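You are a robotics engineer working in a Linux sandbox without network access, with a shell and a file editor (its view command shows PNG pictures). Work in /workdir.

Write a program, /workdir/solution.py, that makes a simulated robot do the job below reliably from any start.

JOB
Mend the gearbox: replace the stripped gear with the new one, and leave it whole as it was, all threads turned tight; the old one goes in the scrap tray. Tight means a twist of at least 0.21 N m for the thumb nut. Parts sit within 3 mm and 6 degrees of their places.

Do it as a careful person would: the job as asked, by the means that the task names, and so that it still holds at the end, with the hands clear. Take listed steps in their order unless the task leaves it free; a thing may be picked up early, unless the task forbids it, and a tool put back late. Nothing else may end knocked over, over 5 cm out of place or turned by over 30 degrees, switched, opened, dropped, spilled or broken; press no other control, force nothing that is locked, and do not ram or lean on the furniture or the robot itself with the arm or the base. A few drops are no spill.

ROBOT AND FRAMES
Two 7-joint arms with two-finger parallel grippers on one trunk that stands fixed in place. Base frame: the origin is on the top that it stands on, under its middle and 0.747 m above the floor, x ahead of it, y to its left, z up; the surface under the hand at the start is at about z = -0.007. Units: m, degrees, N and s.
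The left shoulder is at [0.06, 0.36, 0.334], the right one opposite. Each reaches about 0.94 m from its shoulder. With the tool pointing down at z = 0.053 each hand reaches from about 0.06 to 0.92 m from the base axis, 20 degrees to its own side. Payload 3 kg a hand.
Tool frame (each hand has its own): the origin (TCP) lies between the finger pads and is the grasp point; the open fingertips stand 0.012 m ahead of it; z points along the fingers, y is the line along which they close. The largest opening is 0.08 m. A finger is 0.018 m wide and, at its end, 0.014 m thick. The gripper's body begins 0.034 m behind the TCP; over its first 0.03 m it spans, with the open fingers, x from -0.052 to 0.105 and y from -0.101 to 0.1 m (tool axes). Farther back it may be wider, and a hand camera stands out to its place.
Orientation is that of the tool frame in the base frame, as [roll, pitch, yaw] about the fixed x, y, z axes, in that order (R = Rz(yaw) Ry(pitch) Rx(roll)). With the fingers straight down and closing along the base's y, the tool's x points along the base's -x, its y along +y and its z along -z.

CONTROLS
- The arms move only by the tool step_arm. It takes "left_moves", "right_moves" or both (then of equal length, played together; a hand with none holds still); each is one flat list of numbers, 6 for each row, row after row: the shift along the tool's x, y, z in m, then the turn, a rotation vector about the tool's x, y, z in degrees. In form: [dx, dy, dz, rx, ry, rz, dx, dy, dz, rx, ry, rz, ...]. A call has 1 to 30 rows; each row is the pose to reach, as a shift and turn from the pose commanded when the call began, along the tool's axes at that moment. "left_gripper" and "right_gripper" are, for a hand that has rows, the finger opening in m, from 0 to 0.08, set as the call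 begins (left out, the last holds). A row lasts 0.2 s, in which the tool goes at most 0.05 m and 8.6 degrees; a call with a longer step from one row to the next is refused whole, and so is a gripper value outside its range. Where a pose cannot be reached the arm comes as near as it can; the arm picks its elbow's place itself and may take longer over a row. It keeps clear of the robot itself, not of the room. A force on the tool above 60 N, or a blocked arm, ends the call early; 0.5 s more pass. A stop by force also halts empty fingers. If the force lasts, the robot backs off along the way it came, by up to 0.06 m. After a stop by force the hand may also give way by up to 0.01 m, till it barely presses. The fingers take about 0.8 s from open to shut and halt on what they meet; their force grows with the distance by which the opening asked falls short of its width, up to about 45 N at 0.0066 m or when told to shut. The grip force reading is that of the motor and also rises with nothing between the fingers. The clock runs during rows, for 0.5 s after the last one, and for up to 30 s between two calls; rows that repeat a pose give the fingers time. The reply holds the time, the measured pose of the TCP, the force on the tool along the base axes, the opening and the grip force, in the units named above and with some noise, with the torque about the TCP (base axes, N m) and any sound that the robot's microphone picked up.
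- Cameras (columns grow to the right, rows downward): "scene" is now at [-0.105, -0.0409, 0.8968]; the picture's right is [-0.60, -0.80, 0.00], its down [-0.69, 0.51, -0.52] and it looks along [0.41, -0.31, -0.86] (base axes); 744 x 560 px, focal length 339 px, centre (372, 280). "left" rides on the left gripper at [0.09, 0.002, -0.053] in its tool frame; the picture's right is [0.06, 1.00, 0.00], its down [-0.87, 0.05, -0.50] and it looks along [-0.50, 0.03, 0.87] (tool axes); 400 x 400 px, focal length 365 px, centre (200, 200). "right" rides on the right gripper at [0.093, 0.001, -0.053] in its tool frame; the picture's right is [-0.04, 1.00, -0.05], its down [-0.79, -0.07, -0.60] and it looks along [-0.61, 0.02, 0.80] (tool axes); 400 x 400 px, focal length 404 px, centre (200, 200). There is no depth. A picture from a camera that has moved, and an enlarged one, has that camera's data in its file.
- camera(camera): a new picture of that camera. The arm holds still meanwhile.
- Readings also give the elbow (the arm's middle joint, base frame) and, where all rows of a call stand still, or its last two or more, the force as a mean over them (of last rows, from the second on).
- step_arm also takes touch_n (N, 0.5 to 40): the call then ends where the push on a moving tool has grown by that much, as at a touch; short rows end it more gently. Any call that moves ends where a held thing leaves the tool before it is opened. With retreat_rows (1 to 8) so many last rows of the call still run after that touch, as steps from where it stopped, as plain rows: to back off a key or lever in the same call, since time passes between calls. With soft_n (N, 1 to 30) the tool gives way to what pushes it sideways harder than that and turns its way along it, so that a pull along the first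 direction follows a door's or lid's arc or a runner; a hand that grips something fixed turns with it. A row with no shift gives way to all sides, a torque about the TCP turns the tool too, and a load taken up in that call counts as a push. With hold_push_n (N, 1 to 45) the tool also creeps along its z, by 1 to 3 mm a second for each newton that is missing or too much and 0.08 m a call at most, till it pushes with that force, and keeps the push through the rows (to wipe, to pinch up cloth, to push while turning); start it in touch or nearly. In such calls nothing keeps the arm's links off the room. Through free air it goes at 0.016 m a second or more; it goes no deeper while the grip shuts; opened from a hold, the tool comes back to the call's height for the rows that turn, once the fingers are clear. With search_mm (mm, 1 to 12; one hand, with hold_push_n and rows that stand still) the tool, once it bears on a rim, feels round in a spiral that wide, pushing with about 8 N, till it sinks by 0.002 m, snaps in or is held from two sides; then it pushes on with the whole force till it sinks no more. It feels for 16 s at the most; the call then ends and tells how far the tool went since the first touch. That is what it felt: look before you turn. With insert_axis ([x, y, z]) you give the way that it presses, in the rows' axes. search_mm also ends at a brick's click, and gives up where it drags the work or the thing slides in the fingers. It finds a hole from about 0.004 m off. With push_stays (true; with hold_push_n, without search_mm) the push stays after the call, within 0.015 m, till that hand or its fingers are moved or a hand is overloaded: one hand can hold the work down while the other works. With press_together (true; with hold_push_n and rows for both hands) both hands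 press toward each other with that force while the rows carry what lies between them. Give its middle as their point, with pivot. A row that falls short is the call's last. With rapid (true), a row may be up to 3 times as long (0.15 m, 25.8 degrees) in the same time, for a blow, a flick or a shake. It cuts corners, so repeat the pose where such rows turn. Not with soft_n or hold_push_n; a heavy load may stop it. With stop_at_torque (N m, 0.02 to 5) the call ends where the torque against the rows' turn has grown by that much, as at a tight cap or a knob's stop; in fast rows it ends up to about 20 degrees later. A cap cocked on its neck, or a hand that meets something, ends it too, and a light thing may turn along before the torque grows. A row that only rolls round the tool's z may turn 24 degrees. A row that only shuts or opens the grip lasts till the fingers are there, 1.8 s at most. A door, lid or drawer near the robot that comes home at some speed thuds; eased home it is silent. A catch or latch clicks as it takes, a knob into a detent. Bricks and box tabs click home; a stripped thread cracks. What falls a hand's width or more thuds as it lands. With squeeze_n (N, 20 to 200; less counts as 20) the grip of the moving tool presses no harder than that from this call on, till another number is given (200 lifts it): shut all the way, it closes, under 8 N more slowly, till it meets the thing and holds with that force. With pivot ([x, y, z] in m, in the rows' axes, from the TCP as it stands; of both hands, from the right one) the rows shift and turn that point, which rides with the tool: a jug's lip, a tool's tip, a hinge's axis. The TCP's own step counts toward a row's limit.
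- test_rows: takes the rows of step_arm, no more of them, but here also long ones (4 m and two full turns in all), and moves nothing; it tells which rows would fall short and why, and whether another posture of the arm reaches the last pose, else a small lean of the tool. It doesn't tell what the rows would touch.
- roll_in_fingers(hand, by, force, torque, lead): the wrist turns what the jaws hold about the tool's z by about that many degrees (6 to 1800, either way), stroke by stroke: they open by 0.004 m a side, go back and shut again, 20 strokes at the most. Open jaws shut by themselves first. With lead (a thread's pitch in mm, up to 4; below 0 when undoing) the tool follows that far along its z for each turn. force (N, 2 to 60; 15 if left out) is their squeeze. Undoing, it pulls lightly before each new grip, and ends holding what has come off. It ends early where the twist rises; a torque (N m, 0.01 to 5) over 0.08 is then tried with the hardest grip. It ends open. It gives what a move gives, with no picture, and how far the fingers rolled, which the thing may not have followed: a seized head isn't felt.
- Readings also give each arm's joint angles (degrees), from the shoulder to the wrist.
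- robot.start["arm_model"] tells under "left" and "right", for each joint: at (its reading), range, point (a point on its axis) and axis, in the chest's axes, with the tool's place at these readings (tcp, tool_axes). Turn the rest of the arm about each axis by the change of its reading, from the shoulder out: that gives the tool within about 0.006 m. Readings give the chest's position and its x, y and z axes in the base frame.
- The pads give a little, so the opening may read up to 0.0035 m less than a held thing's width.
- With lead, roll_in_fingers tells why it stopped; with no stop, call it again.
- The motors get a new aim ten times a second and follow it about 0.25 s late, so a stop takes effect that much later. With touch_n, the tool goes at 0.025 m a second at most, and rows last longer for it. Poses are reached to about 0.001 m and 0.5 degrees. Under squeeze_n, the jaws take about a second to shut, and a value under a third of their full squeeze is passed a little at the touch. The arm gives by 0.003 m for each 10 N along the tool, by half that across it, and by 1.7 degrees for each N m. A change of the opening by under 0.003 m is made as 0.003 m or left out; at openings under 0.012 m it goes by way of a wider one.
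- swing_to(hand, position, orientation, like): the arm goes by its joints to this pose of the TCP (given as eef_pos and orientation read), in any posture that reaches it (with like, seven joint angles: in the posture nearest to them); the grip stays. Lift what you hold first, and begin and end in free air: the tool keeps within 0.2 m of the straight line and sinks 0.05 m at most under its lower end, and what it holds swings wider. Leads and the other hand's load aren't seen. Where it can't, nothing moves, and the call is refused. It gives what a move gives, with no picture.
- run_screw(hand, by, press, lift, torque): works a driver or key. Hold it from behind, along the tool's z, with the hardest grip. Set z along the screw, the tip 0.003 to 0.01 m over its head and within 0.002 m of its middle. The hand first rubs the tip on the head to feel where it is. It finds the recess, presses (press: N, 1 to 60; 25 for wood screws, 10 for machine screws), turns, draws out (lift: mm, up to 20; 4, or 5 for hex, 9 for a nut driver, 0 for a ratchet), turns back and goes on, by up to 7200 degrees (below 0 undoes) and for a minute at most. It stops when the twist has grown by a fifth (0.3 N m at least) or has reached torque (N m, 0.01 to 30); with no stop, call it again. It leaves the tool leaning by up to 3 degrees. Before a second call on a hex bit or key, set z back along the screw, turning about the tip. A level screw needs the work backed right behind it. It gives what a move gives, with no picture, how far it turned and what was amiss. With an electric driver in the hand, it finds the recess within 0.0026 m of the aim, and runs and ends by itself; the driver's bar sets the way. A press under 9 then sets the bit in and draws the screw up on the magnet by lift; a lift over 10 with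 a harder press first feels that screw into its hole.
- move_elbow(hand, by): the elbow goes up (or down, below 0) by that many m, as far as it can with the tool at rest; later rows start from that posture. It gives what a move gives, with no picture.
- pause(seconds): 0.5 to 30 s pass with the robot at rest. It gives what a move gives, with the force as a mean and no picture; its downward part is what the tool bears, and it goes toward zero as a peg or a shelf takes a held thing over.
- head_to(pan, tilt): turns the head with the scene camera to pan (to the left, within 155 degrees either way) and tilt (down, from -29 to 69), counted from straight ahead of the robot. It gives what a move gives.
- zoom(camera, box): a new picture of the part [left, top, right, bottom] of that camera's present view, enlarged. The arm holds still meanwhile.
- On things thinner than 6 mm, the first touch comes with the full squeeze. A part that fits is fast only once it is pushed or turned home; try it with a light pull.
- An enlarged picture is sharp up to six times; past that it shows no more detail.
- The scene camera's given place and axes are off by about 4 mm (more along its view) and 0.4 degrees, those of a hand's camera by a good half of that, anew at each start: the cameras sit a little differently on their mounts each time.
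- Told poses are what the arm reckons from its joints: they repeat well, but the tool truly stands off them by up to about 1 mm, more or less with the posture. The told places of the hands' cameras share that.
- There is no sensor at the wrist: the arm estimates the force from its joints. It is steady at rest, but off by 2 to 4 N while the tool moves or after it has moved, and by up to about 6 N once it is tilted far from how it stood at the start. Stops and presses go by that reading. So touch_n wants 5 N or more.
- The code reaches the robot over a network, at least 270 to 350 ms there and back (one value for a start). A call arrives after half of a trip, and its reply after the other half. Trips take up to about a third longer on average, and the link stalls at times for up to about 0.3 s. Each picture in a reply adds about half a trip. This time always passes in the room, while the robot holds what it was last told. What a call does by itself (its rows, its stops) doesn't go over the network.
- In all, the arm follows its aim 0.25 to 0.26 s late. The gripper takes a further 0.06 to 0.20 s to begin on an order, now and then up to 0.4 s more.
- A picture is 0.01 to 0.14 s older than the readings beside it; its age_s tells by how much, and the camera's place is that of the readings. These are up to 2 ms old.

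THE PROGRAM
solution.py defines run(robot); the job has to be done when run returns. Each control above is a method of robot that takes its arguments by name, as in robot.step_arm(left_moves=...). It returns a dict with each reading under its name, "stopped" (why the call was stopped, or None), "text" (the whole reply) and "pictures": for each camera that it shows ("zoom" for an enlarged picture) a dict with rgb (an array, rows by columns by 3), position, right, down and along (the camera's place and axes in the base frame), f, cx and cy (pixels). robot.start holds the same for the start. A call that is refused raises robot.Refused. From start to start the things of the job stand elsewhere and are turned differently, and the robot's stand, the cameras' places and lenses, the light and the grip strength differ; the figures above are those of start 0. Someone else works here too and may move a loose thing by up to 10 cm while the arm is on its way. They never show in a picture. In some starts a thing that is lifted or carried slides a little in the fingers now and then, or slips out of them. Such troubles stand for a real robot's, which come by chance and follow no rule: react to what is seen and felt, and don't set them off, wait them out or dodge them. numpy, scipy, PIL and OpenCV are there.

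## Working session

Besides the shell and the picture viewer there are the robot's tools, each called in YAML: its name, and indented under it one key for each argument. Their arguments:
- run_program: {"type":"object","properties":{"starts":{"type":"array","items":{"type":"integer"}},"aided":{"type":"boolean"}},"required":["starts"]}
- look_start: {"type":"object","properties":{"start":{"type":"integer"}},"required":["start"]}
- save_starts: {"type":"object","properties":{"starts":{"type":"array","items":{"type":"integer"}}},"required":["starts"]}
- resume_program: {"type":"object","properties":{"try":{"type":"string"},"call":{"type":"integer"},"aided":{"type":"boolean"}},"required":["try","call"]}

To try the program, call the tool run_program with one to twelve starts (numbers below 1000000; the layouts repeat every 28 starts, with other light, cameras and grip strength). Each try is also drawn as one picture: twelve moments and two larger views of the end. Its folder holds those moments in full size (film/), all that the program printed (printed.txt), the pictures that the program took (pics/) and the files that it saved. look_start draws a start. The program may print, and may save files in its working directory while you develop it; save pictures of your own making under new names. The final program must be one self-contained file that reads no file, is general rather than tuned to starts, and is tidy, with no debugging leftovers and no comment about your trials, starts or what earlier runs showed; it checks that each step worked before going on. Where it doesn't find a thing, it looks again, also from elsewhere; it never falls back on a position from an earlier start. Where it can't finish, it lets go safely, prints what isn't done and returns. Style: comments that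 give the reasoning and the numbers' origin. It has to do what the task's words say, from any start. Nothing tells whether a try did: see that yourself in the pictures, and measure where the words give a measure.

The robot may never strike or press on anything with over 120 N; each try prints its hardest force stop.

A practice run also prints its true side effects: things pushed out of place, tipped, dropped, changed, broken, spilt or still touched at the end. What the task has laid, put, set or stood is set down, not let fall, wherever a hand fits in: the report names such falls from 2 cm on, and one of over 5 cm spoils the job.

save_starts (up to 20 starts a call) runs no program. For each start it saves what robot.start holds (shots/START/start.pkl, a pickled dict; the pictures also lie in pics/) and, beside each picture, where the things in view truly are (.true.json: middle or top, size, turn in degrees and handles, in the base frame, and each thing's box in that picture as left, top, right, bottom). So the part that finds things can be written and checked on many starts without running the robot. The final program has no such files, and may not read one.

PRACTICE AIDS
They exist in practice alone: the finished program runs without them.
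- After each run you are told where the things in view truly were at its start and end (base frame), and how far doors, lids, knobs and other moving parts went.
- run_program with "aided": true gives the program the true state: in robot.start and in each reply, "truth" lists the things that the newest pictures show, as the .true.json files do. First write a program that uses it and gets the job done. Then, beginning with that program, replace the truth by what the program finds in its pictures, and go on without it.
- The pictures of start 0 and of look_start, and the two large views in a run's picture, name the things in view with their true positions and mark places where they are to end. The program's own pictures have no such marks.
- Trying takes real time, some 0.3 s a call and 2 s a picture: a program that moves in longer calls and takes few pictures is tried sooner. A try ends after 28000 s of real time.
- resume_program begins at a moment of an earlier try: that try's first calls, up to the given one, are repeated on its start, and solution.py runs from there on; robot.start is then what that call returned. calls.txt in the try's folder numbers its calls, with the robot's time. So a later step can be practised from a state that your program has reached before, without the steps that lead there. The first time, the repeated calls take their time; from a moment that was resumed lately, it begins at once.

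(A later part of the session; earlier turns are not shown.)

View /tmp/m135.png

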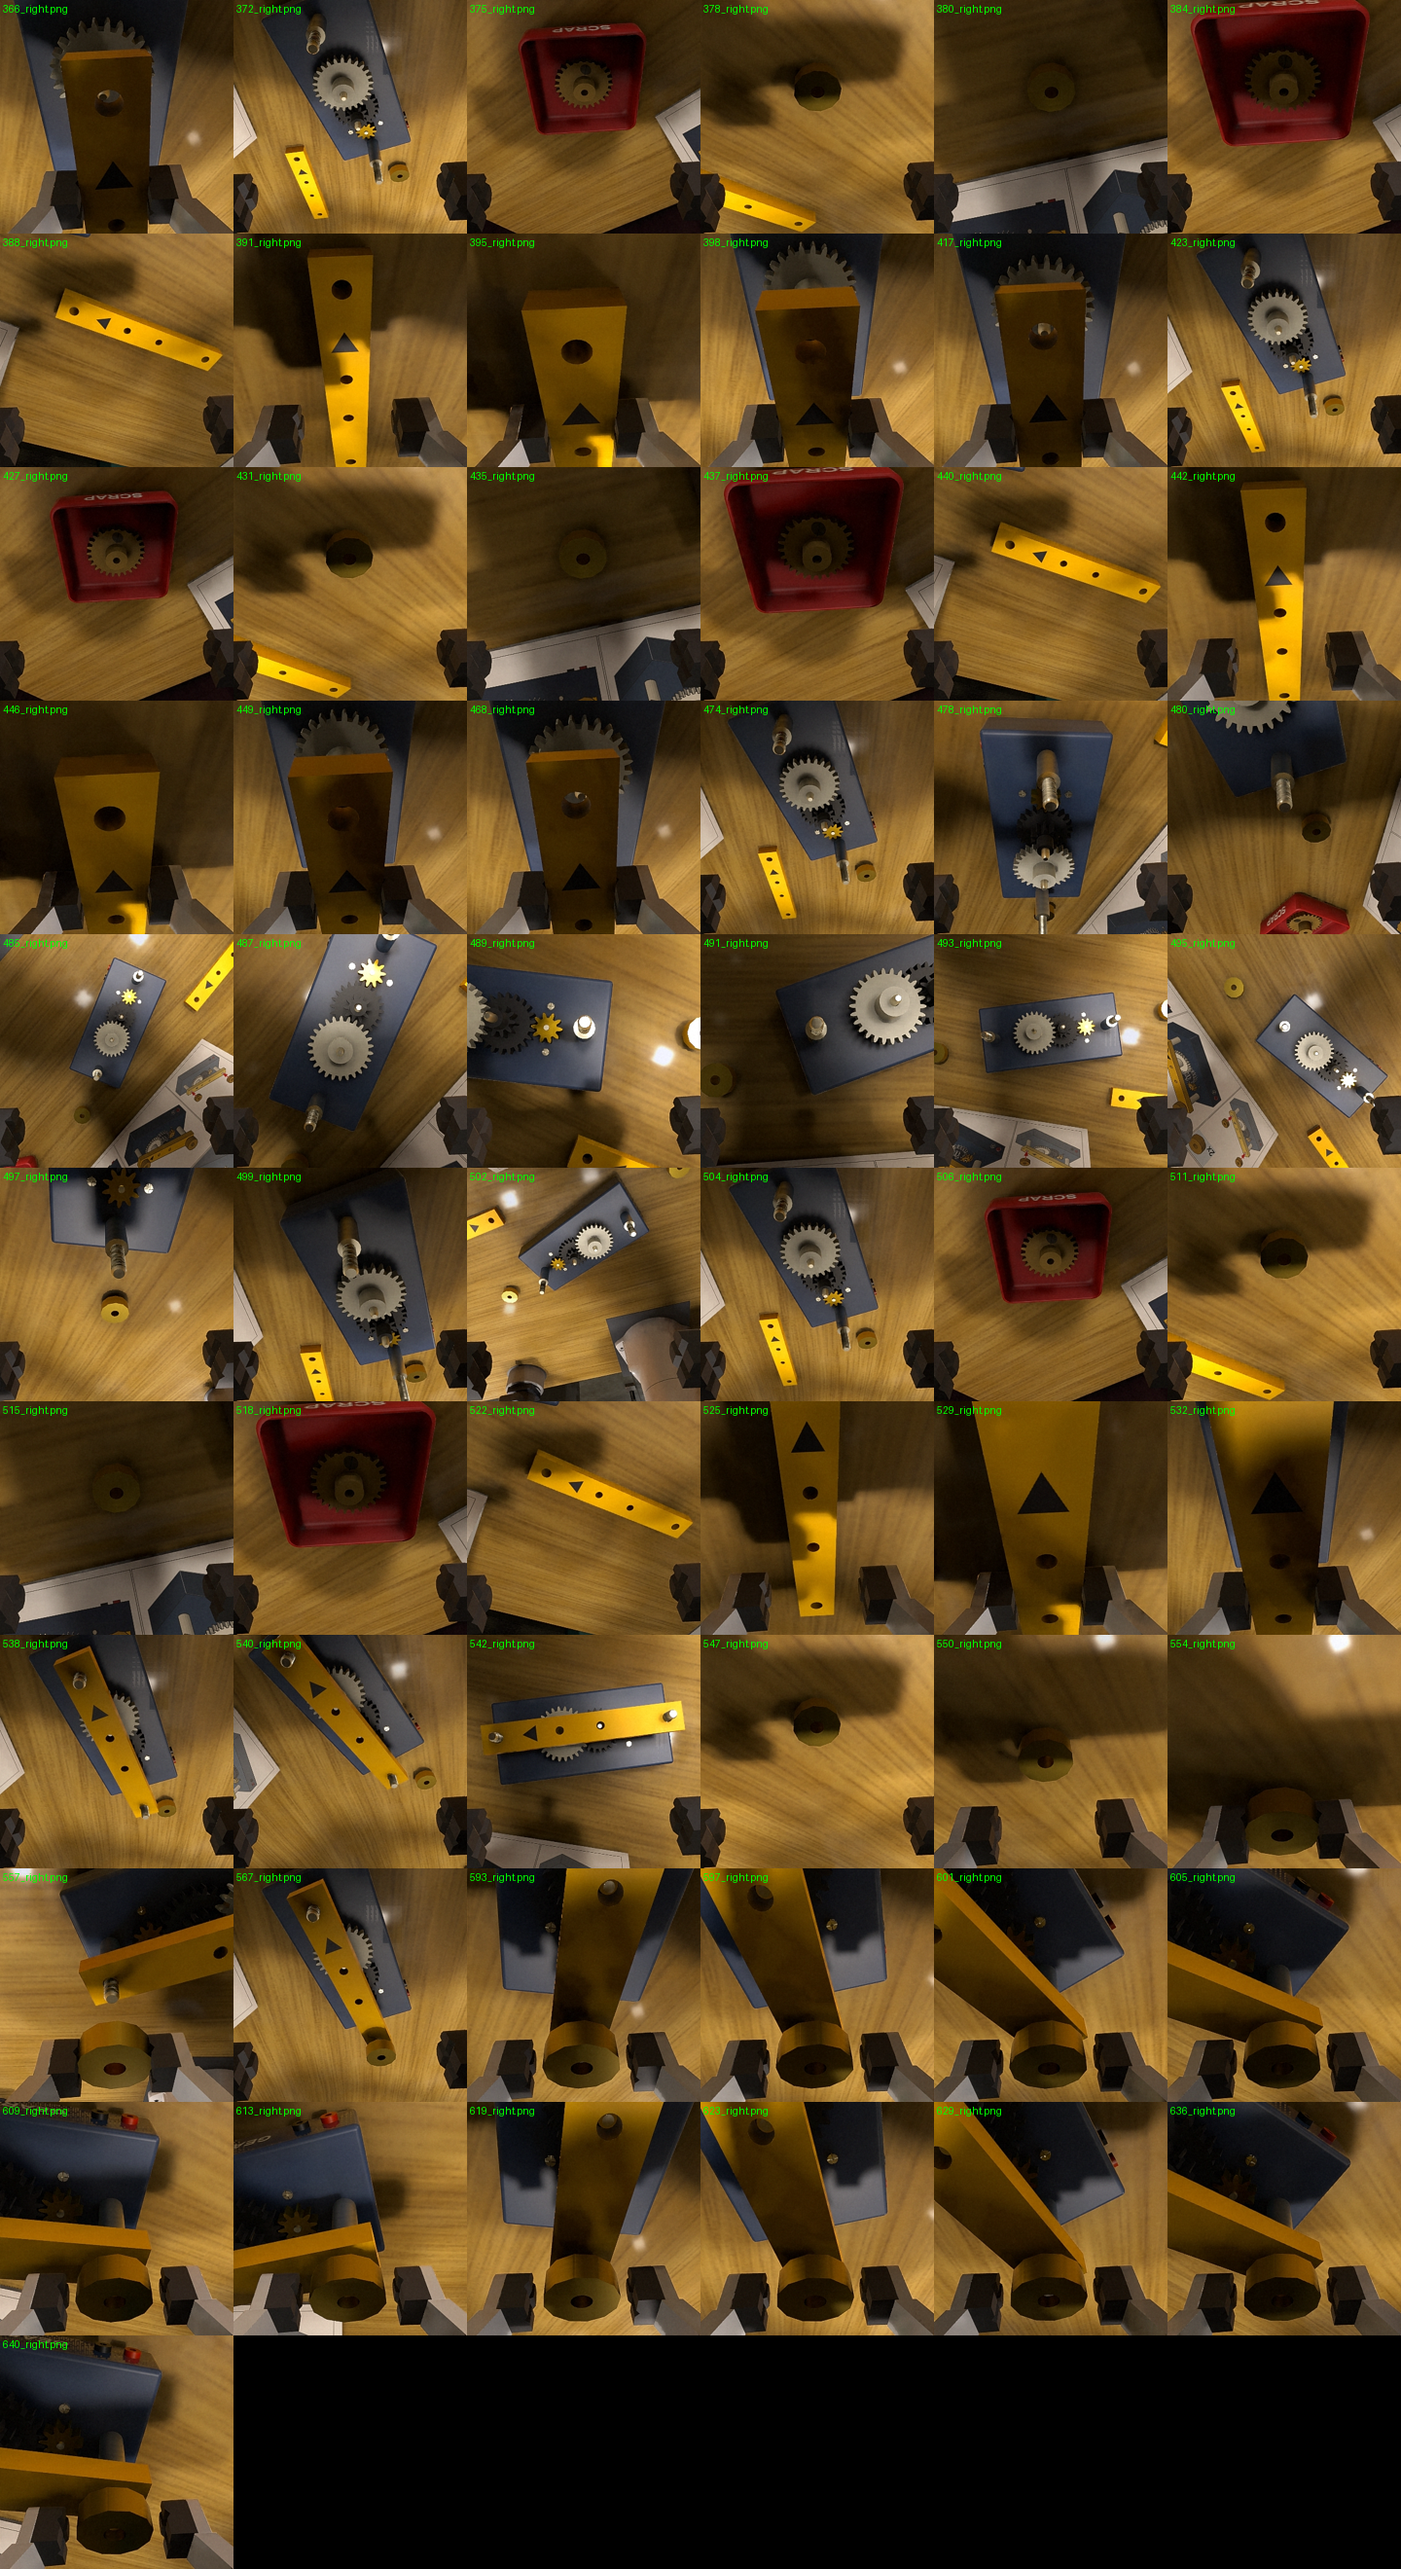

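```bash
cd /workdir && cat src/hand.py
```

```text
# ---------------------------------------------------------------- finding and handling things

def hand_points(opening):
    """Points on the hand, in the tool frame: fingers, body, camera and the wrist above."""
    fingers = [[x, side * (opening / 2 + y), z] for side in (-1, 1) for x in (-0.009, 0.009)
               for y, z in ((0, 0.012), (0.014, 0.012), (0.018, -0.008), (0.028, -0.025))]
    body = [[x, y, -0.034] for x in np.linspace(-0.052, 0.035, 7) for y in np.linspace(-0.101, 0.101, 15)]
    camera = [[x, y, z] for x, z in ((0.05, -0.034), (0.07, -0.034), (0.09, -0.034), (0.105, -0.034), (0.125, -0.07))
              for y in (-0.025, 0, 0.025)]
    return np.r_[fingers, body, camera, level(oblong(0.04, 0.101), -0.09), level(circle(0.08), -0.13)]


OPEN_HAND = hand_points(0.05)
FOOTPRINT = Shape(0.01).mark(oblong(0.095, 0.047), 0).edges[:, 0]


class Thing:
    """A thing of the job: its drawing, its outline and height, and the turn after which
    it looks the same."""

    rests = {0: 180}

    def __init__(self, name, shape, outline, height, period):
        self.name, self.shape, self.height, self.period = name, shape, height, period
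        self.corners = np.r_[level(outline, 0), level(outline, height)]
        self.radius = length(outline).max()
        self.pose = None
        self.fell = False  # so that it may lie any way up

    def hull(self, pose=None):
        return (pose or self.pose).to_base(self.corners)

    def bottom(self, pose):
        return pose.to_base(self.shape.edges[:, 0])[:, 2].min()


class Part(Thing):
    """A part of the gearbox, with its seat (x, z) there. The jaws take it where it is
    `width` across, with the fingertips `foot` above its underside. `rests` gives each lean at
    which it can lie, with the most that it may lean when let go so as to end that way."""

    def __init__(self, *looks, seat, width, foot, rests, fitted=True):
        super().__init__(*looks)
        self.seat, self.width, self.foot, self.rests, self.fitted = seat, width, foot, rests, fitted
        self.slack = 0.0  # how far it is above its seat
        self.flats = 0.0  # how the flats of a nut that bears stand to the gearbox
        self.tightness = 0.0  # the twist that a nut was proved to hold, or else 0

    def best_rest(self, axis, tilt):
        """The most upright way to leave it, with its axis thus in the tool frame of a hand
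        now at this tilt, and the tilt for that. Beyond the tilts tried here, the camera or
        the hand's back would be on the table long before the part."""
        tilts = np.r_[tilt, np.arange(-25, 55 if self.shape is NUT else 66)]
        leans = np.degrees(np.arccos(np.clip(unit(tilts) @ [-axis[2], axis[0]], -1, 1)))
        rest = min(rest for rest, most in self.rests.items() if leans.min() <= most)
        return rest, tilts[np.argmin(np.maximum(abs(leans - rest), 1.5))]


Hold = namedtuple("Hold", "p R")  # a held part's place and axes in the tool frame


class Handler:
    """Knows where things are, and moves one hand among them."""

    TILTS = (0, 10, -10, 15, 20, -20, 25, 30, 35, 40, 45, 50, 55, 60)
    ALL_TILTS = sorted(range(-45, 66, 5), key=abs)
    CARRY = 0.032  # over the table: clear of a part or tray that someone has moved
    WALL = 2.0  # in the map of heights: there is no getting over it
    SURE = 0.36  # a drawing's likeness on its thing is 0.45 or more, on anything else about 0.2

    def __init__(self, robot):
        self.robot = robot
        readings = dict(robot.start)
        self.arms = [Arm(robot, side, readings) for side in ("right", "left")]
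        self.table = Table()
        self.box = Thing("gearbox", WHOLE, oblong(0.095, 0.045), HOUSING_TOP, 360)
        self.tray = Thing("tray", TRAY, oblong(0.055, 0.055), TRAY_RIM, 90)
        self.nuts = [Part("thumb nut", NUT, circle(0.015, 0, 12), 0.016, 30, seat=(x, NUT_SEAT), width=0.029,
                          foot=0.0045, rests={0: 28, 38: 70, 90: 108, 180: 180}) for x in (-STUD_X, STUD_X)]
        self.bridge = Part("bridge", BRIDGE, oblong(0.09, 0.013), 0.012, 360,
                           seat=(0, BRIDGE_SEAT), width=0.026, foot=0.002, rests={0: 180})
        self.old_gear, self.new_gear = [
            Part(name, GEAR, circle(0.0275, 0, 12), 0.022, TOOTH, seat=(SHAFT_X, GEAR_SEAT), width=0.02,
                 foot=0.011, rests={0: 70, 90: 0, 142: 143, 180: 180}, fitted=fitted)
            for name, fitted in (("stripped gear", True), ("new gear", False))]
        self.parts = [*self.nuts, self.bridge, self.old_gear, self.new_gear]
        self.held = self.held_width = self.hold = self.hold_seen = None
        self.unreached = []
        self.bumped = False  # into something, since it last looked round
        self.leeway = dict(z=0.005)  # in what a picture tells, until the camera's mount is measured

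    # ---- room to move

    def loose_things(self):
        things = [self.tray, self.box] + [part for part in self.parts if not part.fitted and part is not self.held]
        return [thing for thing in things if thing.pose]

    def heights(self, *ignored, bold=False):
        """A map of the height that the hand has to stay above. A bold one leaves the small
        things on the table to the touch, and the robot's body to the arm's own care;
        any other also keeps room for the gearbox's parts that are yet to be fitted."""
        heights, cells = self.table.heights(self.arms, 0.0 if bold else 0.05), self.table.cells
        for thing in self.loose_things():
            if thing not in ignored:
                hulls = [thing.hull()]
                if thing is self.box:
                    hulls += [thing.pose.to_base(top) for top in self.works(bold)]
                for hull in hulls:
                    under = self.table.patch(hull, 0.001)
                    heights[under] = np.maximum(heights[under], hull[:, 2].max())
                if thing is self.tray:
                    floor = thing.pose.to_base(level(oblong(0.043, 0.043), TRAY_FLOOR))
                    heights[self.table.patch(floor)] = floor[0, 2]
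        other = next(arm for arm in self.arms if arm is not self.arm)
        by_body = (length(cells) < 0.08) | (length(cells - other.shoulder[:2]) < 0.16)
        return heights + self.WALL * (self.table.walls | by_body & (not bold))

    def works(self, as_it_is):
        """The tops of the gears, of the bridge or the shafts, and of the nuts or the studs."""
        bridge, *nuts = [part.fitted or not as_it_is for part in (self.bridge, *self.nuts)]
        return [level(oblong(0.05, 0.027), 0.055), level(oblong(0.091, 0.015 if bridge else 0.007), 0.083),
                *(level(circle(0.016 if nut else 0.005, x), 0.098) for nut, x in zip(nuts, (-STUD_X, STUD_X)))]

    def moving_points(self, opening=None):
        points = hand_points(opening or self.arm.opening)
        if self.held:
            load = self.held.pose.size * np.r_[self.held.corners, self.held.shape.edges[::4, 0]]
            points = np.r_[points, load @ self.hold.R.T + self.hold.p]
        return points

    def overlap(self, heights, points, p, R):
        """By how much the hand would have to rise to be clear."""
        points = np.r_[points @ R.T + p, self.arm.wrist(p, R) + 0.075 * BALL]
        return np.max(heights[self.table.index(points)] - points[:, 2])

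    def allows(self, heights, points, p, heading, tilt, gap=0.0):
        R = tool_axes(heading, tilt)
        return (self.arm.reaches(p, R) and self.overlap(heights, points, p, R) <= -gap
                and not any(length(p - q) < 0.05 and np.trace(R.T @ Q) > 2.95 for q, Q in self.unreached))

    def headings(self, p):
        return [self.arm.heading_for(p, roll) for roll in sorted(range(-180, 180, 15), key=abs)]

    def go(self, p, heading, tilt, grip=None):
        """Takes the hand to a stance, 2 cm over whatever is in the way. A load is thus
        carried low, and gently."""
        arm, heights = self.arm, self.heights()
        points = self.moving_points(max(grip or 0, arm.opening))
        start = arm.stance()
        poses = arm.arc(start, (p, heading, tilt), lambda *pose: self.overlap(heights, points, *pose) > self.WALL / 2)
        heights[heights > self.WALL / 2] -= self.WALL
        if length((p - start[0])[:2]) > 0.01 or abs(wrap(heading - start[1])) + abs(tilt - start[2]) > 10:
            needed = [q[2] + self.overlap(heights, points, q, R) + 0.02 for q, R in poses]
            floors = [min(start[0][2], p[2]) if self.held else q[2] for q, _ in poses]
            levels = np.maximum(ndimage.maximum_filter1d(needed, 3), floors)
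            poses = [(at(q, z), R) for (q, R), z in zip(poses, levels)] + poses[-1:]
        try:
            arm.follow(poses, grip, 0.026 if self.held else 0.045)
        except Trouble as trouble:
            self.check_grip()
            self.unreached.append(poses[-1])
            if not isinstance(trouble, OutOfReach):
                self.bumped = True
                self.rise(0.04)
            elif length(arm.p - start[0]) < 0.1 * length(p - start[0]) and not self.held and arm.tuck():
                self.unreached.pop()  # the arm was wedged, which is no fault of the goal's
            arm.ease()
            raise
        self.check_grip()
        arm.ease()
        self.check_grip()

    def rise(self, by):
        self.arm.line(self.arm.aim_p + by * UP, step=0.015)
        self.arm.resync()

    # ---- looking

    def picture(self, of_load=False):
        arm = self.arm
        reply = self.robot.camera(camera=arm.side)
        arm.readings.update(reply)
        view = View(reply["pictures"][arm.side], arm.R, arm.mount)
        cover_fingers(view, arm)
        if self.held and not of_load:
            view.cover(self.held.hull(self.held_pose(self.hold)))
        return view

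    def viewpoint(self, point, distance, heading, tilt):
        return point - tool_axes(heading, tilt) @ (self.arm.eye + distance * self.arm.gaze), heading, tilt

    def look_at(self, point, distance, headings=None, tilts=(0, 20, 35, 50)):
        """A picture of the point from the first stance that the arm can take, or None."""
        if not self.held:
            self.arm.unwind()
        heights, points = self.heights(), self.moving_points(0.08)
        stances = (self.viewpoint(point, scale * distance, heading, tilt)
                   for scale, tilt, heading in product((1, 1.3), tilts, headings or self.headings(point)))
        for stance in islice((stance for stance in stances if self.allows(heights, points, *stance, gap=0.015)), 3):
            with suppress(OutOfReach):
                self.go(*stance, grip=None if self.held else 0.08)
                return self.picture()
        return None

    def floors(self, thing, spots):
        """The heights at which a thing may have come to rest, each with its share of the spots."""
        def within(base, half_x, half_y):
            x, y, _ = abs((level(spots, 0) - base.pose.p) @ base.pose.R).T
            return (x < half_x) & (y < half_y)

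        if thing not in self.parts:
            return [(self.table.z, spots)]
        box, tray = self.box, self.tray
        on_box, in_tray = within(box, 0.095, 0.045), within(tray, 0.045, 0.045)
        return [(self.table.z, spots[~on_box & ~in_tray]),
                (tray.pose.on(0, TRAY_FLOOR).z, spots[in_tray]),
                (box.pose.on(0, HOUSING_TOP).z, spots[on_box & ~within(box, 0.095, 0.012)]),
                (box.pose.on(0, GEAR_SEAT + 0.01).z, spots[within(box, 0.06, 0.035)]),
                (box.pose.on(0, NUT_SEAT).z, spots[within(box, 0.095, 0.018)])]

    def ways_to_lie(self, thing, floor):
        """For each of a thing's leans, its poses on a floor at this height."""
        yaws = {NUT: (0, 15), GEAR: np.arange(4) * TOOTH / 4, TRAY: range(0, 90, 3)}.get(thing.shape, range(-90, 90, 3))
        for lean in thing.rests:
            pose = thing.pose._replace(z=0.0, pitch=0.0, roll=lean)
            yield turned(pose._replace(z=floor - thing.bottom(pose)), range(0, 360, 12) if lean % 180 else yaws)

    def seek(self, thing, view, centre, reach):
        """The poses in which this view may show a thing, the likeliest first, each with its likeness."""
        self.table.cover_leaflets(view)
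        step = max(1.8 / view.zoom(centre), thing.radius / 25)
        spots = grid(centre, reach, step)
        spots = spots[self.table.top[self.table.index(spots)]]
        for other in self.parts:
            if other is not thing and other is not self.held and other.shape is thing.shape:
                view.cover(other.hull(self.seat(other) if other.fitted else other.pose))
        kinds = thing.shape in (GEAR, TRAY) and self.table.colours(view)
        colour, ring = ("red", 0.042) if thing is self.tray else ("pale", 0.012)
        judge, small = strict_likeness if thing in self.parts else likeness, thing.shape in (NUT, GEAR)
        found = []
        for floor, spots in self.floors(thing, spots):
            if kinds and len(spots):
                coloured = share(kinds[colour], view, spots, ring, floor + 0.015) > 0.4
                spots = spots[coloured != (thing is self.old_gear)]  # that one is brown
            for poses in self.ways_to_lie(thing, floor) if len(spots) else ():
                for _, guess in search(thing.shape, poses, spots, step, view, 4 if floor == self.table.z else 2, small):
                    found.append(best_fit(thing.shape, [guess], [view], doubts(0.004, 8, **self.leeway),
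                                          max(step, 0.002), judge))
        return sorted(found, reverse=True)

    def refine(self, thing, view):
        """Puts a thing's pose right if the view shows it close to where it is thought to be."""
        pose, step = thing.pose, max(0.001, thing.radius / 30)
        yaws = {NUT: (0, 10, 20), GEAR: np.arange(4) * TOOTH / 4}.get(thing.shape, (-6, -3, 0, 3, 6))
        # The parts share the gearbox's size, which is measured; the tray has its own.
        sizes, leeway = ((0.94, 1.0, 1.06), dict(size=0.03)) if thing is self.tray else ((pose.size,), self.leeway)
        guesses = [pose] + [guess for size in sizes for _, guess in search(
            thing.shape, turned(pose._replace(size=size), yaws), grid(pose.xy, 0.018, step), step, view, 2)]
        score, pose = best_fit(thing.shape, guesses, [view], doubts(0.004, 8, **leeway), max(step, 0.002))
        if score < 0.5 and thing in (self.bridge, self.box):  # moved endwise, it would still show its long edges
            guesses = [pose.on(x, 0) for x in np.arange(-20, 21) * 0.005]
            slid = best_fit(thing.shape, guesses, [view], doubts(0.003, 2), 0.003)
            score, pose = slid if slid[0] > score + 0.1 else (score, pose)
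        # In the hand's shadow few edges show; they will do if they are just where they were.
        seen = score > self.SURE or score > 0.75 * self.SURE and length(pose.p - thing.pose.p) < 0.002
        if seen:
            thing.pose = pose
        return seen

    def find(self, thing):
        """Looks closely where a thing was; failing that, ever farther around."""
        near = 0.13 + 1.1 * thing.radius
        last = thing.pose
        centre = at(last.xy, self.table.z)
        view = not thing.fell and self.look_at(last.on(0, thing.height).p, near)
        if view and self.refine(thing, view):
            return
        around = [centre + at(distance * unit(angle), 0) for distance, count in ((0.13, 5), (0.3, 9))
                  for angle in np.arange(count) * 360 / count]
        low = self.table.top & (self.table.heights(self.arms) < self.table.z + 0.1)
        hints = []
        for point in [centre] + [point for point in around if point[0] > 0.05 and low[self.table.index(point)]]:
            view = self.look_at(point, 0.3, tilts=(25, 35, 50, 0))
            if view:
                hints += [(score, pose, view) for score, pose in self.seek(thing, view, point, 0.22)]
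                if self.follow_up(thing, hints, self.SURE, near):
                    return
        if not self.follow_up(thing, hints, self.SURE / 2, near):  # brass on wood shows faintly from afar
            raise Trouble(f"the {thing.name} is nowhere to be seen")

    def follow_up(self, thing, hints, least, distance):
        """Looks closer at the best hints that score at least so much, and strikes them off."""
        last = thing.pose
        for _ in range(6):
            score, thing.pose, view = max(hints, key=lambda hint: hint[0], default=(0, last, None))
            if score < least:
                break
            hints[:] = [hint for hint in hints if length(hint[1].xy - thing.pose.xy) > 0.025]
            if self.confirm(thing, view, distance):
                thing.fell = False
                return True
        thing.pose = last
        return False

    def confirm(self, thing, first, distance):
        """Checks a find from close by; a part from two sides, which also tells how it lies."""
        point = thing.pose.on(0, thing.height / 2).p
        second = self.look_at(point, distance)
        if second is None or thing not in self.parts:
            return second and self.refine(thing, second)
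        aside = [heading for heading in self.headings(point) if abs(wrap(heading - self.arm.stance()[1])) > 70]
        close = [view for view in (second, self.look_at(point, distance, aside)) if view]
        guesses = [thing.pose] + [pose for view in close for _, pose in self.seek(thing, view, point, 0.03)[:5]]
        if thing is self.bridge:
            guesses = [twin for pose in guesses for twin in turned(pose, (0, 180))]
        views = [first] + close
        score, pose = best_fit(thing.shape, guesses, views, doubts(0.004, 8), 0.003)
        # Or else it leans on something.
        guesses += [guess.moved(guess.p + rise * UP, pitch=pitch) for guess in (thing.pose, pose)
                    for rise in (0.005, 0.015) for pitch in (-12, -6, 0, 6, 12)]
        better, propped = best_fit(thing.shape, guesses, views, doubts(0.004, 8, z=0.005, pitch=10, roll=10), 0.004)
        floor = min(z for z, spots in self.floors(thing, thing.hull(propped)[:, :2]) if len(spots))
        if better > score + 0.07 and thing.bottom(propped) > floor - 0.002:
            pose = propped
        if strict_likeness(thing.shape, pose, views) < self.SURE:
            return False
        thing.pose = fit(thing.shape, pose, close, doubts(0.002, 5), 0.002)
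        # A bridge that shows no arrow lies on its back, and the hand can't turn so long a thing over.
        return thing is not self.bridge or likeness(ARROW, thing.pose, close) > self.SURE

    def look_round(self, *left_out):
        """Finds the loose things anew: a falling part, or someone else, may have moved them."""
        self.bumped = False
        for thing in self.loose_things():
            if thing not in left_out:
                self.find(thing)

    # ---- holding

    def seat(self, part):
        return self.box.pose.on(*part.seat)

    def by_rim(self, part, pose):
        """Whether it is a gear that lies so that its hub can't be taken."""
        return part.shape is GEAR and pose.lean >= 45

    def grip_point(self, part, pose, tilt):
        """The TCP's place, such that the fingertips' lowest corner is at the part's `foot`:
        6 mm under the middle of what they grip."""
        middle = pose.on(0, 0.004 if self.by_rim(part, pose) else part.foot + 0.006).p
        tips = np.abs(unit(tilt)) @ [0.012, 0.009]
        return at(middle, max(middle[2] - 0.006 * pose.size, part.bottom(pose) + 0.002) + tips)

    def grip_width(self, part):
        return part.pose.size * (2 * part.radius if self.by_rim(part, part.pose) else part.width)

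    def grip_opening(self, part, bold=False):
        return self.grip_width(part) + (0.006 if bold else 0.012)

    def grasp(self, part, tilts=TILTS, bold=False):
        """A stance that takes a loose part with room for the hand, or None: the least tilted one
        of those from which it can be left nearest to upright."""
        pose, shifts = part.pose, (0,)
        heights, points = self.heights(part, bold=bold), hand_points(self.grip_opening(part, bold))
        headings = self.headings(pose.p)
        if part is self.bridge:
            headings = sorted((pose.yaw, pose.yaw + 180), key=lambda heading: abs(wrap(heading - headings[0])))
            shifts = (0, -0.025, 0.025, -0.05, 0.05, -0.075, 0.075) if bold else shifts
        elif 12 < pose.lean < 160:  # the jaws should close along a level line of its rim
            askew = (0, 12, -12, 25, -25, 40, -40) if bold else (0,)
            headings = [bearing(pose.R[:, 2]) + end + angle for angle in askew for end in (0, 180)]
        ways = product(shifts, self.ALL_TILTS if bold or pose.lean > 12 else tilts, headings)
        if pose.lean > 12:
            def merit(way):
                axis = pose.R[:, 2] @ tool_axes(way[2], way[1])
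                return abs(axis[1]) > 0.15, part.best_rest(axis, way[1])[0]
            ways = sorted(ways, key=merit)
        for shift, tilt, heading in ways:
            stance = self.grip_point(part, pose.on(shift, 0), tilt), heading, tilt
            if self.allows(heights, points, *stance):
                return stance
        return None

    def reach_down(self, p):
        """The last few centimetres, stopping if the fingers land on something."""
        if self.arm.line(p, step=0.0035, touch_n=9):
            high = self.arm.p[2] - p[2]
            self.rise(0.002)
            if high > 0.003:
                raise Trouble("the fingers met something on the way down")

    def close_on(self, part):
        self.arm.jaws(0)
        if abs(self.arm.opening - self.grip_width(part)) > 0.005:
            raise Trouble(f"the jaws did not close on the {part.name}")

    def hold_of(self, pose):
        return Hold(self.arm.R.T @ (pose.p - self.arm.p), self.arm.R.T @ pose.R)

    def held_pose(self, hold):
        return self.held.pose.moved(self.arm.p + self.arm.R @ hold.p).with_axes(self.arm.R @ hold.R)

    def take_hold(self, part):
        """Notes how a part sits in the shut jaws, which have centred it between them."""
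        p, R = self.hold_of(part.pose)
        self.held, self.hold, self.held_width = part, Hold(p * [1, 0, 1], R), self.arm.opening
        pose = self.held_pose(self.hold)
        guesses = turned(pose, (0,) if part is self.bridge else np.arange(3) * part.period / 3)
        self.hold_seen = self.hold_of(best_fit(
            part.shape, guesses, [self.picture(of_load=True)], doubts(0.001, 4, z=0.001), 0.002)[1])

    def follow_slide(self, view):
        """Sees whether the part has slid in the fingers. Only the change from the last look
        counts, so that the errors of so flat a view drop out. A slide straight down is the
        likeliest change; any other has to fit clearly better."""
        shape, before = self.held.shape, self.hold_seen
        pose = self.held_pose(before)
        sunk = [pose.moved(pose.p - drop * UP) for drop in np.arange(-0.002, 0.011, 0.002)]
        tipped = [self.held_pose(Hold(turn("y", pitch) @ before.p + [x, 0, z], turn("y", pitch) @ before.R))
                  for x, z in [(0, 0), *circle(0.004, 0, 4)] for pitch in (0, -10, 10)]
        best = likeness(shape, pose, [view])
        for guesses, doubt, margin in ((sunk, dict(z=0.003), 0.02),
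                                       (tipped, doubts(0.003, 5, z=0.003, pitch=6, roll=6), 0.12)):
            score, seen = best_fit(shape, guesses, [view], doubt, 0.002)
            if score > max(best + margin, 0.8 * self.SURE):
                best, pose = score, seen
        now = self.hold_seen = self.hold_of(pose)
        self.hold = Hold(self.hold.p + now.p - before.p, now.R @ before.R.T @ self.hold.R)

    def check_grip(self):
        if self.held and (self.arm.opening < self.held_width - 0.006
                          or "left the tool" in (self.arm.readings["stopped"] or "")):
            part, self.held = self.held, None
            part.pose, part.fell = part.pose.moved(at(self.arm.p, self.table.z), pitch=0.0, roll=0.0), True
            raise Trouble(f"the {part.name} slipped out of the fingers")

    def level_tilt(self):
        """The hand's tilt at which the held part is level."""
        tilt = bearing([-self.hold.R[2, 2], self.hold.R[0, 2]])
        return 0.0 if abs(tilt) < 1.5 else wrap(tilt - 60) + 60

    def stance_for(self, p, heading, tilt):
        """The stance that has the held part at p."""
        return p - tool_axes(heading, tilt) @ self.hold.p, heading, tilt

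    def pick(self, part, tilts=TILTS):
        """Takes up a loose part, with a last look from just above it."""
        for _ in range(3):
            self.find(part)
            roomy = self.grasp(part, tilts) or self.grasp(part)
            stance = roomy or self.grasp(part, bold=True)
            if stance is None:
                raise Trouble(f"there is no room to take the {part.name}")
            (p, heading, tilt), before = stance, part.pose
            self.go(p + 0.045 * UP, heading, tilt, grip=self.grip_opening(part, not roomy))
            if self.refine(part, self.picture()) and length(part.pose.p - before.p) < 0.01:
                p = part.pose.p + part.pose.R @ before.R.T @ (p - before.p)
                self.arm.line(p + (0.025 if roomy else 0.045) * UP, step=0.01)
                self.unreached.append((p, self.arm.aim_R))  # not to be tried again, unless it works
                self.reach_down(p)
                self.unreached.pop()
                self.close_on(part)
                self.take_hold(part)
                self.rise(self.CARRY)
                return self.check_grip()
        raise Trouble(f"the {part.name} does not stay where it is seen")

    def set_down(self, p, heading, tilt, drop=0.0):
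        """Lowers the held part till it bears, and lets go. False if it bore too early."""
        self.go(p + self.CARRY * UP, heading, tilt)
        # The arm is heavy: only at a crawl does it land softly.
        heights = np.r_[np.arange(self.CARRY - 0.003, 0.008, -0.003), np.arange(0.008, 0 if drop else -0.006, -0.0014)]
        self.arm.play([(p + height * UP, self.arm.aim_R) for height in heights], touch_n=6)
        self.check_grip()
        if self.arm.p[2] > p[2] + 0.01:
            self.rise(0.02)
            self.check_grip()
            return False
        self.let_go()
        return True

    def let_go(self):
        part, pose = self.held, self.held_pose(self.hold)
        self.arm.jaws(self.held_width + 0.012)
        part.pose, part.fell = pose._replace(z=self.table.z, pitch=0.0, roll=0.0), pose.lean > 20
        self.held = None
        self.rise(0.04)

    def park(self, taken=False):
        """Sets the held part on the nearest bare spot where an upright hand can take it again."""
        part, arm, table = self.held, self.arm, self.table
        if self.bumped:
            self.look_round()
        self.follow_slide(self.picture(of_load=True))
        tilt = part.best_rest(self.hold.R[:, 2], arm.stance()[2])[1]
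        for _ in range(3):
            heights, points = self.heights(), hand_points(self.held_width + 0.03)
            room = ndimage.distance_transform_edt(table.top & ~(taken | (heights > table.z))) * table.CELL
            spots = table.cells[::3, ::3][room[::3, ::3] > 0.04]
            cost = length(spots - arm.p[:2]) + 5 * np.maximum(0.085 - room[table.index(spots)], 0)
            for spot in spots[np.argsort(cost)]:
                stance = 0.33 < arm.radius(spot) < 0.68 and self.parking_stance(spot, tilt, heights, points, room)
                if stance:
                    break
            else:
                break
            if self.set_down(*stance):
                return
            table.bare &= length(table.cells - spot) > part.radius
        raise Trouble(f"there is no room to lay the {part.name} down")

    def parking_stance(self, spot, tilt, heights, points, room):
        load = self.moving_points()[len(points):]
        for heading in sorted(self.headings(spot), key=lambda heading: abs(wrap(heading - self.arm.stance()[1]))):
            R = tool_axes(heading, tilt)
            p = at(spot, self.table.z - (load @ R[2]).min())
            # Steeply tilted, the hand's back is down before the part is.
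            drop = max(self.table.z + 0.001 - p[2] - (points @ R[2]).min(), 0) if abs(tilt) > 20 else 0.0
            if (room[self.table.index(load @ R.T + p)].min() > 0.025
                    and abs(self.arm.roll_for(p, heading) - self.arm.mid_roll) < 110
                    and self.allows(heights, points, p + (drop + 0.003) * UP, heading, tilt)
                    and self.allows(heights, points, at(p, self.table.z + 0.014), heading, 0)):
                return p + drop * UP, heading, tilt, drop
        return None

    def pick_upright(self, part):
        """Ends with the part level in an upright hand. One that had to be taken askew or
        by its end, or lies on its edge or its back, goes by way of a free spot."""
        for _ in range(7):
            if self.held is not part:
                self.pick(part)
            if abs(self.level_tilt()) < 8 and part.pose.lean < 6 and abs(self.hold.p[0]) < 0.015:
                return
            self.park()
        raise Trouble(f"the {part.name} can't be set upright")
```

```bash
cd /workdir && cat src/sight.py | head -300; cat src/parts.py
```

```text
# ---------------------------------------------------------------- pictures and shapes

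def circle(radius, x=0.0, corners=24, phase=0.0):
    return radius * unit(phase + np.arange(corners) * 360 / corners) + [x, 0]


def oblong(half_x, half_y):
    return np.array([[1, -1], [1, 1], [-1, 1], [-1, -1]]) * [half_x, half_y]


def level(xy, z):
    return np.c_[xy, np.broadcast_to(z, len(xy))]


def grid(centre, reach, step):
    line = np.arange(-round(reach / step), round(reach / step) + 1) * step
    points = np.stack(np.meshgrid(line, line), axis=-1).reshape(-1, 2)
    return points[length(points) <= reach + step / 2] + centre[:2]


@lru_cache(1000)
def axes_of(roll, pitch, yaw):
    return turn("xyz", [roll, pitch, yaw])


class Pose(namedtuple("Pose", "x y z yaw size pitch roll", defaults=(0.0, 0.0))):
    """Where the middle of a thing's underside is; size scales its drawing."""

    @property
    def p(self):
        return np.array(self[:3])

    @property
    def xy(self):
        return np.array(self[:2])

    @property
    def R(self):
        return axes_of(self.roll, self.pitch, self.yaw)

    @property
    def lean(self):
        return np.degrees(np.arccos(np.clip(self.R[2, 2], -1, 1)))

    def to_base(self, points):
        return self.size * np.asarray(points) @ self.R.T + self.p

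    def moved(self, p, **others):
        return self._replace(**dict(zip("xyz", p)), **others)

    def with_axes(self, R):
        pitch = np.degrees(np.arcsin(np.clip(-R[2, 0], -1, 1)))
        return self._replace(yaw=bearing(R[:, 0]), pitch=pitch, roll=bearing(R[2, ::-1]))

    def on(self, x, z):
        """The pose of a part that sits at this place of the drawing."""
        return self.moved(self.to_base([x, 0, z]))


class Shape:
    """A thing's drawing: points along its edges, and the convex solids that can hide them."""

    def __init__(self, spacing=0.002):
        self.spacing, self.solids = spacing, []
        self.edges = np.zeros((0, 4, 3))  # point, direction, normals of the faces that meet there
        self.crease = np.zeros(0, bool)  # an edge that is no crease shows only in outline

    def edge(self, a, b, face, other_face, crease=True):
        n = max(1, round(length(b - a) / self.spacing))
        rows = [[a + (b - a) * (i + 0.5) / n, (b - a) / length(b - a), face, other_face] for i in range(n)]
        self.edges = np.concatenate([self.edges, rows])
        self.crease = np.r_[self.crease, [crease] * n]

    def mark(self, outline, z, face=UP):
        corners = level(outline, z)
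        for a, b in zip(corners, np.roll(corners, -1, axis=0)):
            self.edge(a, b, face, face)
        return self

    def prism(self, outline, low, high, drawn=True):
        ends = np.roll(outline, -1, axis=0)
        sides = np.cross(level(ends - outline, 0), UP)
        sides /= length(sides)[:, None]
        self.solids.append((np.r_[sides, [UP, -UP]], np.r_[np.sum(sides[:, :2] * outline, axis=1), high, -low]))
        for i in range(len(outline) if drawn else 0):
            self.edge(at(outline[i], high), at(ends[i], high), sides[i], UP)
            self.edge(at(outline[i], low), at(ends[i], low), sides[i], -UP)
            self.edge(at(outline[i], low), at(outline[i], high), sides[i], sides[i - 1], len(outline) == 4)
        return self

    def add(self, part, x=0.0, z=0.0, drawn=True):
        shift = np.array([x, 0, z])
        if drawn:
            self.edges = np.concatenate([self.edges, part.edges + np.outer([1, 0, 0, 0], shift)])
            self.crease = np.r_[self.crease, part.crease]
        self.solids += [(normals, offsets + normals @ shift) for normals, offsets in part.solids]
        return self

    def hides(self, pose, points, eye):
        points, eye = [(q - pose.p) @ pose.R / pose.size for q in (points, eye)]
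        hidden = np.zeros(len(points), bool)
        for normals, offsets in self.solids:
            outside = points @ normals.T - offsets + 0.0002  # shrunk, so as not to hide its own edges
            slope = (eye - points) @ normals.T + 1e-12
            enters = np.where(slope < 0, -outside / slope, 0).max(axis=1)
            leaves = np.where(slope > 0, -outside / slope, 1).min(axis=1)
            hidden |= enters < leaves
        return hidden

    def in_sight(self, pose, eye):
        """Points and directions, in the drawing, of the edges that show from there."""
        ray = (eye - pose.p) @ pose.R / pose.size - self.edges[:, 0]
        facing = (np.einsum("nfk,nk->nf", self.edges[:, 2:], ray) > 0).sum(axis=1)
        edges = self.edges[np.where(self.crease, facing > 0, facing == 1)]
        edges = edges[~self.hides(pose, pose.to_base(edges[:, 0]), eye)]
        return edges[:, 0], edges[:, 1]


class View:
    """A picture and its camera. `mount` corrects the told place and axes of a hand
    camera, in the axes `tool` of its hand."""

    def __init__(self, picture, tool=np.eye(3), mount=np.zeros(6)):
        self.told_eye = np.array(picture["position"])
        self.told_axes = np.array([picture[name] for name in ("right", "down", "along")])
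        self.f, self.middle = picture["f"], np.array([picture["cx"], picture["cy"]]) - 0.5
        self.tool = tool
        self.remount(mount)
        self.rgb = cv2.GaussianBlur(np.float32(picture["rgb"]), (0, 0), 0.8)
        self.open = np.zeros(self.rgb.shape[:2], np.float32)
        self.open[3:-3, 3:-3] = 1
        # Slopes count against the brightness around them, so that shade doesn't matter;
        # the 25 grey levels keep the grain down in the dark.
        around = cv2.GaussianBlur(self.rgb, (0, 0), 4) + 25
        self.slopes = [cv2.Sobel(self.rgb, -1, *way) / 8 / around for way in ((1, 0), (0, 1))]

    def remount(self, mount):
        self.eye = self.told_eye + self.tool @ mount[:3]
        self.axes = self.told_axes @ Rotation.from_rotvec(self.tool @ mount[3:], degrees=True).as_matrix().T

    def pixels(self, points):
        local = (points - self.eye) @ self.axes.T
        return self.middle + self.f * local[..., :2] / np.maximum(local[..., 2:], 0.01)

    def zoom(self, point):
        """Pixels to the metre at this point."""
        return self.f / max((point - self.eye) @ self.axes[2], 0.02)

    def cover(self, corners):
        """Strikes out the part of the picture behind these points' hull."""
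        cv2.fillConvexPoly(self.open, cv2.convexHull(np.int32(self.pixels(corners))), 0)

    def shows(self, points):
        return sample(self.open, self.pixels(points)) > 0.5

    def grain(self, blur):
        """Cosine and sine of twice the edges' direction, fading where there is no edge."""
        gx, gy = self.slopes
        xx, yy, xy = [cv2.GaussianBlur((a * b).sum(axis=2), (0, 0), blur) for a, b in ((gx, gx), (gy, gy), (gx, gy))]
        return np.dstack([xx - yy, 2 * xy]) * (self.open / (xx + yy + FAINT ** 2 / max(blur, 1)))[..., None]


FAINT = 0.05  # a slope per pixel between that of wood grain and that of a real edge


def sample(image, pixels):
    flat = np.float32(pixels).reshape(-1, 2)
    block = np.resize(flat, (len(flat) // 1024 + 1, 1024, 2))  # remap takes no long rows
    values = cv2.remap(image, block, None, cv2.INTER_LINEAR)
    return values.reshape(-1, *image.shape[2:])[:len(flat)].reshape(pixels.shape[:-1] + image.shape[2:])


def outline(shape, pose, view):
    """The edges that face a view: their points in the drawing, pixels and normals there."""
    points, ways = shape.in_sight(pose, view.eye)
    pixels = view.pixels(pose.to_base(points))
    along = view.pixels(pose.to_base(points + 1e-4 * ways)) - pixels
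    return points, pixels, along[:, ::-1] * [1, -1] / (length(along)[:, None] + 1e-12)


def nearest_edges(view, pixels, normals, reach):
    """How far along each normal the likeliest edge lies, and how clear it is (0 to 1)."""
    steps = np.arange(-np.ceil(reach) - 1, np.ceil(reach) + 2)
    line = pixels[:, None] + steps[:, None] * normals[:, None]
    gx, gy = [sample(slope, line) for slope in view.slopes]
    nx, ny = normals.T[:, :, None, None]
    across, along = length(gx * nx + gy * ny), length(gx * ny - gy * nx)
    before, here, after = across[:, :-2], across[:, 1:-1], across[:, 2:]
    clear = here ** 2 / (here ** 2 + 3 * along[:, 1:-1] ** 2 + FAINT ** 2) * ((here >= before) & (here > after))
    best = np.arange(len(pixels)), np.argmax(clear * np.exp(-(steps[1:-1] / reach) ** 2), axis=1)
    bend = np.minimum(before[best] - 2 * here[best] + after[best], -1e-9)
    return steps[1:-1][best[1]] + np.clip((before[best] - after[best]) / bend / 2, -0.5, 0.5), clear[best]


def match(shape, pose, view, reach):
    points, pixels, normals = outline(shape, pose, view)
    shown = sample(view.open, pixels) > 0.5
    reach = np.clip(reach * view.zoom(pose.p), 1.5, 25)
    offsets, clear = nearest_edges(view, pixels[shown], normals[shown], reach)
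    return points[shown], pixels[shown], normals[shown], offsets, clear, reach


def hits(shape, pose, view):
    """How well a picture shows each edge point where the pose puts it (0 to 1), and its normal."""
    _, _, normals, offsets, clear, reach = match(shape, pose, view, 0.001)
    return clear * np.exp(-(offsets / reach / 0.7) ** 2), normals


def likeness(shape, pose, views):
    """The share of a drawing's edges that the pictures show."""
    found = np.concatenate([hits(shape, pose, view)[0] for view in views])
    return found.sum() / max(len(found), 0.4 * len(shape.in_sight(pose, views[-1].eye)[0]), 1)


def by_direction(normals):
    """Weights for means over the edge points that run one way, for each of eight ways."""
    weights = (normals @ unit(np.arange(0, 180, 22.5)).T) ** 4
    return weights / (weights.sum(axis=0) + 2)


def strict_likeness(shape, pose, views):
    """For a part that may lie anywhere and anyhow, when a few parallel lines would pass for
    it: most views have to show its edges whichever way they run. On the part itself the
    worst way scores a fifth less than the whole."""
    scores = []
    for view in views:
        found, normals = hits(shape, pose, view)
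        scores.append(min(1.2 * np.min(found @ by_direction(normals)), likeness(shape, pose, [view])))
    return np.median(scores)


def fit(shape, pose, views, doubt, reach=0.004, mount=None):
    """Moves a drawing onto the edges in the pictures. `doubt` names the pose's free
    numbers and how far off each may be. A camera's `mount` is fitted along, in place."""
    spread = np.r_[list(doubt.values()), [] if mount is None else [0.004] * 3 + [0.25] * 3]
    prior = np.r_[[getattr(pose, name) for name in doubt], np.zeros(len(spread) - len(doubt))]
    x = np.r_[np.zeros(len(doubt)), [] if mount is None else mount] / spread

    def adopt(x):
        values = prior + x * spread
        if mount is not None:
            mount[:] = values[len(doubt):]
            for view in views:
                view.remount(mount)
        return pose._replace(**dict(zip(doubt, values)))

    def shifts(x, matches):
        now = adopt(x)
        return np.concatenate([np.sum((view.pixels(now.to_base(points)) - pixels) * normals, axis=1)
                               for view, (points, pixels, normals, *_) in zip(views, matches)])

    for reach in np.r_[np.geomspace(reach, 0.001, 6), 0.001]:
        matches = [match(shape, adopt(x), view, reach) for view in views]
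        offsets, clear = [np.concatenate([m[i] for m in matches]) for i in (3, 4)]
        scatter = np.concatenate([np.full(len(m[0]), m[5] / 2.5) for m in matches])
        J = np.transpose([shifts(x + 0.01 * e, matches) / 0.01 for e in np.eye(len(x))])
        step = np.zeros(len(x))
        for _ in range(4):
            # Points along one edge err together, so ten of them count as one.
            weights = 0.1 * clear / (1 + ((offsets - J @ step) / scatter) ** 2) ** 1.5
            step = np.linalg.solve(J.T * weights @ J + np.eye(len(x)), J.T @ (weights * offsets) - x)
        x += step
    return adopt(x)


def search(shape, poses, spots, step, view, count=3, strict=False):
    """Tries a drawing in each of the poses on each of the spots, which lie `step` apart;
    gives the best few that are not on one another, each with its score."""
    spots = spots[view.shows(level(spots, poses[0].z))]
    if not len(spots):
        return []
    grain = view.grain(max(0.8, 0.5 * step * view.zoom(at(spots.mean(axis=0), poses[0].z))))
    scores = np.zeros((len(poses), len(spots)))
    # Over a patch a third of the camera's height wide, the same edges face the camera.
    patches = np.unique(np.round(spots / (view.eye[2] - poses[0].z) * 3), axis=0, return_inverse=True)[1].ravel()
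    for patch in range(patches.max() + 1):
        here = spots[patches == patch]
        for i, pose in enumerate(poses):
            pose = pose.moved(here.mean(axis=0))
            points, _, normals = outline(shape, pose, view)
            some = np.linspace(0, len(points) - 1, min(len(points), 90)).astype(int)
            pixels = view.pixels(pose.to_base(points[some]) + level(here - pose.xy, 0)[:, None])
            wanted = unit(2 * bearing(normals[some].T))
            agree = np.einsum("snk,nk->sn", sample(grain, pixels), wanted)
            scores[i, patches == patch] = (agree @ by_direction(normals[some])).min(1) if strict else agree.mean(1)
    found = []
    while len(found) < count and scores.max() > 0:
        i, j = np.unravel_index(scores.argmax(), scores.shape)
        found.append((scores[i, j], poses[i].moved(spots[j])))
        scores[:, length(spots - spots[j]) < 4 * step] = 0
    return found


# ---------------------------------------------------------------- the parts
# Drawings of the middle size, in metres, with heights from each thing's underside and
# x toward the big gear. The pictures give each thing's size as a factor on these.

STUD_X, STUD_TOP = 0.076, 0.094
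SHAFT_X, SHAFT_TOP, STEP_X = 0.0212, 0.076, -0.0154
HOUSING_TOP, GEAR_SEAT, BRIDGE_SEAT, NUT_SEAT = 0.0342, 0.0453, 0.0685, 0.0809
TOOTH = 360 / 26
TRAY_FLOOR, TRAY_RIM = 0.004, 0.027


def draw_housing():
    shape = Shape(0.004).prism(oblong(0.0947, 0.0447), 0, HOUSING_TOP)
    for x in (-STUD_X, STUD_X):
        shape.prism(circle(0.0068, x, 16), HOUSING_TOP, BRIDGE_SEAT)
        shape.prism(circle(0.004, x, 12), BRIDGE_SEAT, STUD_TOP - 0.002)  # less the pointed ends
    shape.prism(circle(0.008, SHAFT_X, 16), HOUSING_TOP, GEAR_SEAT)
    for x in (SHAFT_X, STEP_X):
        shape.prism(circle(0.003, x, 10), GEAR_SEAT, SHAFT_TOP - 0.003)
    for radius, top in ((0.0235, 0.045), (0.011, 0.056), (0.006, 0.066)):  # the black step gear
        shape.prism(circle(radius, STEP_X, 10), HOUSING_TOP, top, drawn=False)
    return shape


def draw_bridge():
    top = NUT_SEAT - BRIDGE_SEAT
    shape = Shape(0.003).prism(oblong(0.09, 0.0131), 0, top)
    for x, radius in ((-STUD_X, 0.0047), (STUD_X, 0.0047), (SHAFT_X, 0.0036), (STEP_X, 0.0036)):
        shape.mark(circle(radius, x, 14), top)
    return shape.add(ARROW)


def draw_gear():
    shape = Shape().prism(circle(0.0236, 0, 26), 0, 0.0078, drawn=False).prism(circle(0.01), 0.0078, 0.0213)
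    shape.mark(circle(0.0032, 0, 16), 0.0213).mark(circle(0.0032, 0, 16), 0, -UP)
    for angle in (np.arange(26) + 0.5) * TOOTH:
        R = turn("z", angle)
        for side, z, face in ((1, 0.0078, UP), (-1, 0.0078, UP), (1, 0, -UP), (-1, 0, -UP)):
            shape.edge(R @ [0.0236, side * 0.0017, z], R @ [0.0274, side * 0.001, z], face, face)
    return shape


def draw_nut():
    shape = Shape().prism(circle(0.0151, 0, 12), 0.005, 0.0156).prism(circle(0.009, 0, 16), 0, 0.005)
    return shape.mark(circle(0.0043, 0, 16), 0.0156).mark(circle(0.0043, 0, 16), 0, -UP)


def draw_tray():
    """All of one colour, it shows well only in outline."""
    shape = Shape(0.004)
    for angle in range(0, 360, 90):
        R = turn("z", angle)
        for half, z, face in ((0.055, TRAY_RIM, UP), (0.05, 0, -UP)):
            shape.edge(R @ [half, -0.045, z], R @ [half, 0.045, z], R @ [1, 0, -0.18], face, crease=False)
    return shape


def draw_leaflet():
    """A board that leans back, along x, from its lower edge."""
    shape = Shape(0.01)
    corners = np.array([[0, -1, 0], [0, 1, 0], [1, 1, 1], [1, -1, 1]]) * LEAFLET_CORNER
    for a, b in zip(corners, np.roll(corners, -1, axis=0)):
        shape.edge(a, b, UP, UP)
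    return shape


LEAFLET_CORNER = np.array([0.152, 0.21, 0.264])
ARROW = Shape(0.003).mark(np.array([[0.0418, -0.007], [0.054, 0], [0.0418, 0.007]]), NUT_SEAT - BRIDGE_SEAT)
HOUSING, BRIDGE, GEAR, NUT = draw_housing(), draw_bridge(), draw_gear(), draw_nut()
TRAY, LEAFLET = draw_tray(), draw_leaflet()
WHOLE = (Shape().add(HOUSING).prism(circle(0.027, SHAFT_X, 12), GEAR_SEAT, GEAR_SEAT + 0.008, drawn=False)
         .add(BRIDGE, 0, BRIDGE_SEAT).add(NUT, STUD_X, NUT_SEAT).add(NUT, -STUD_X, NUT_SEAT))
```

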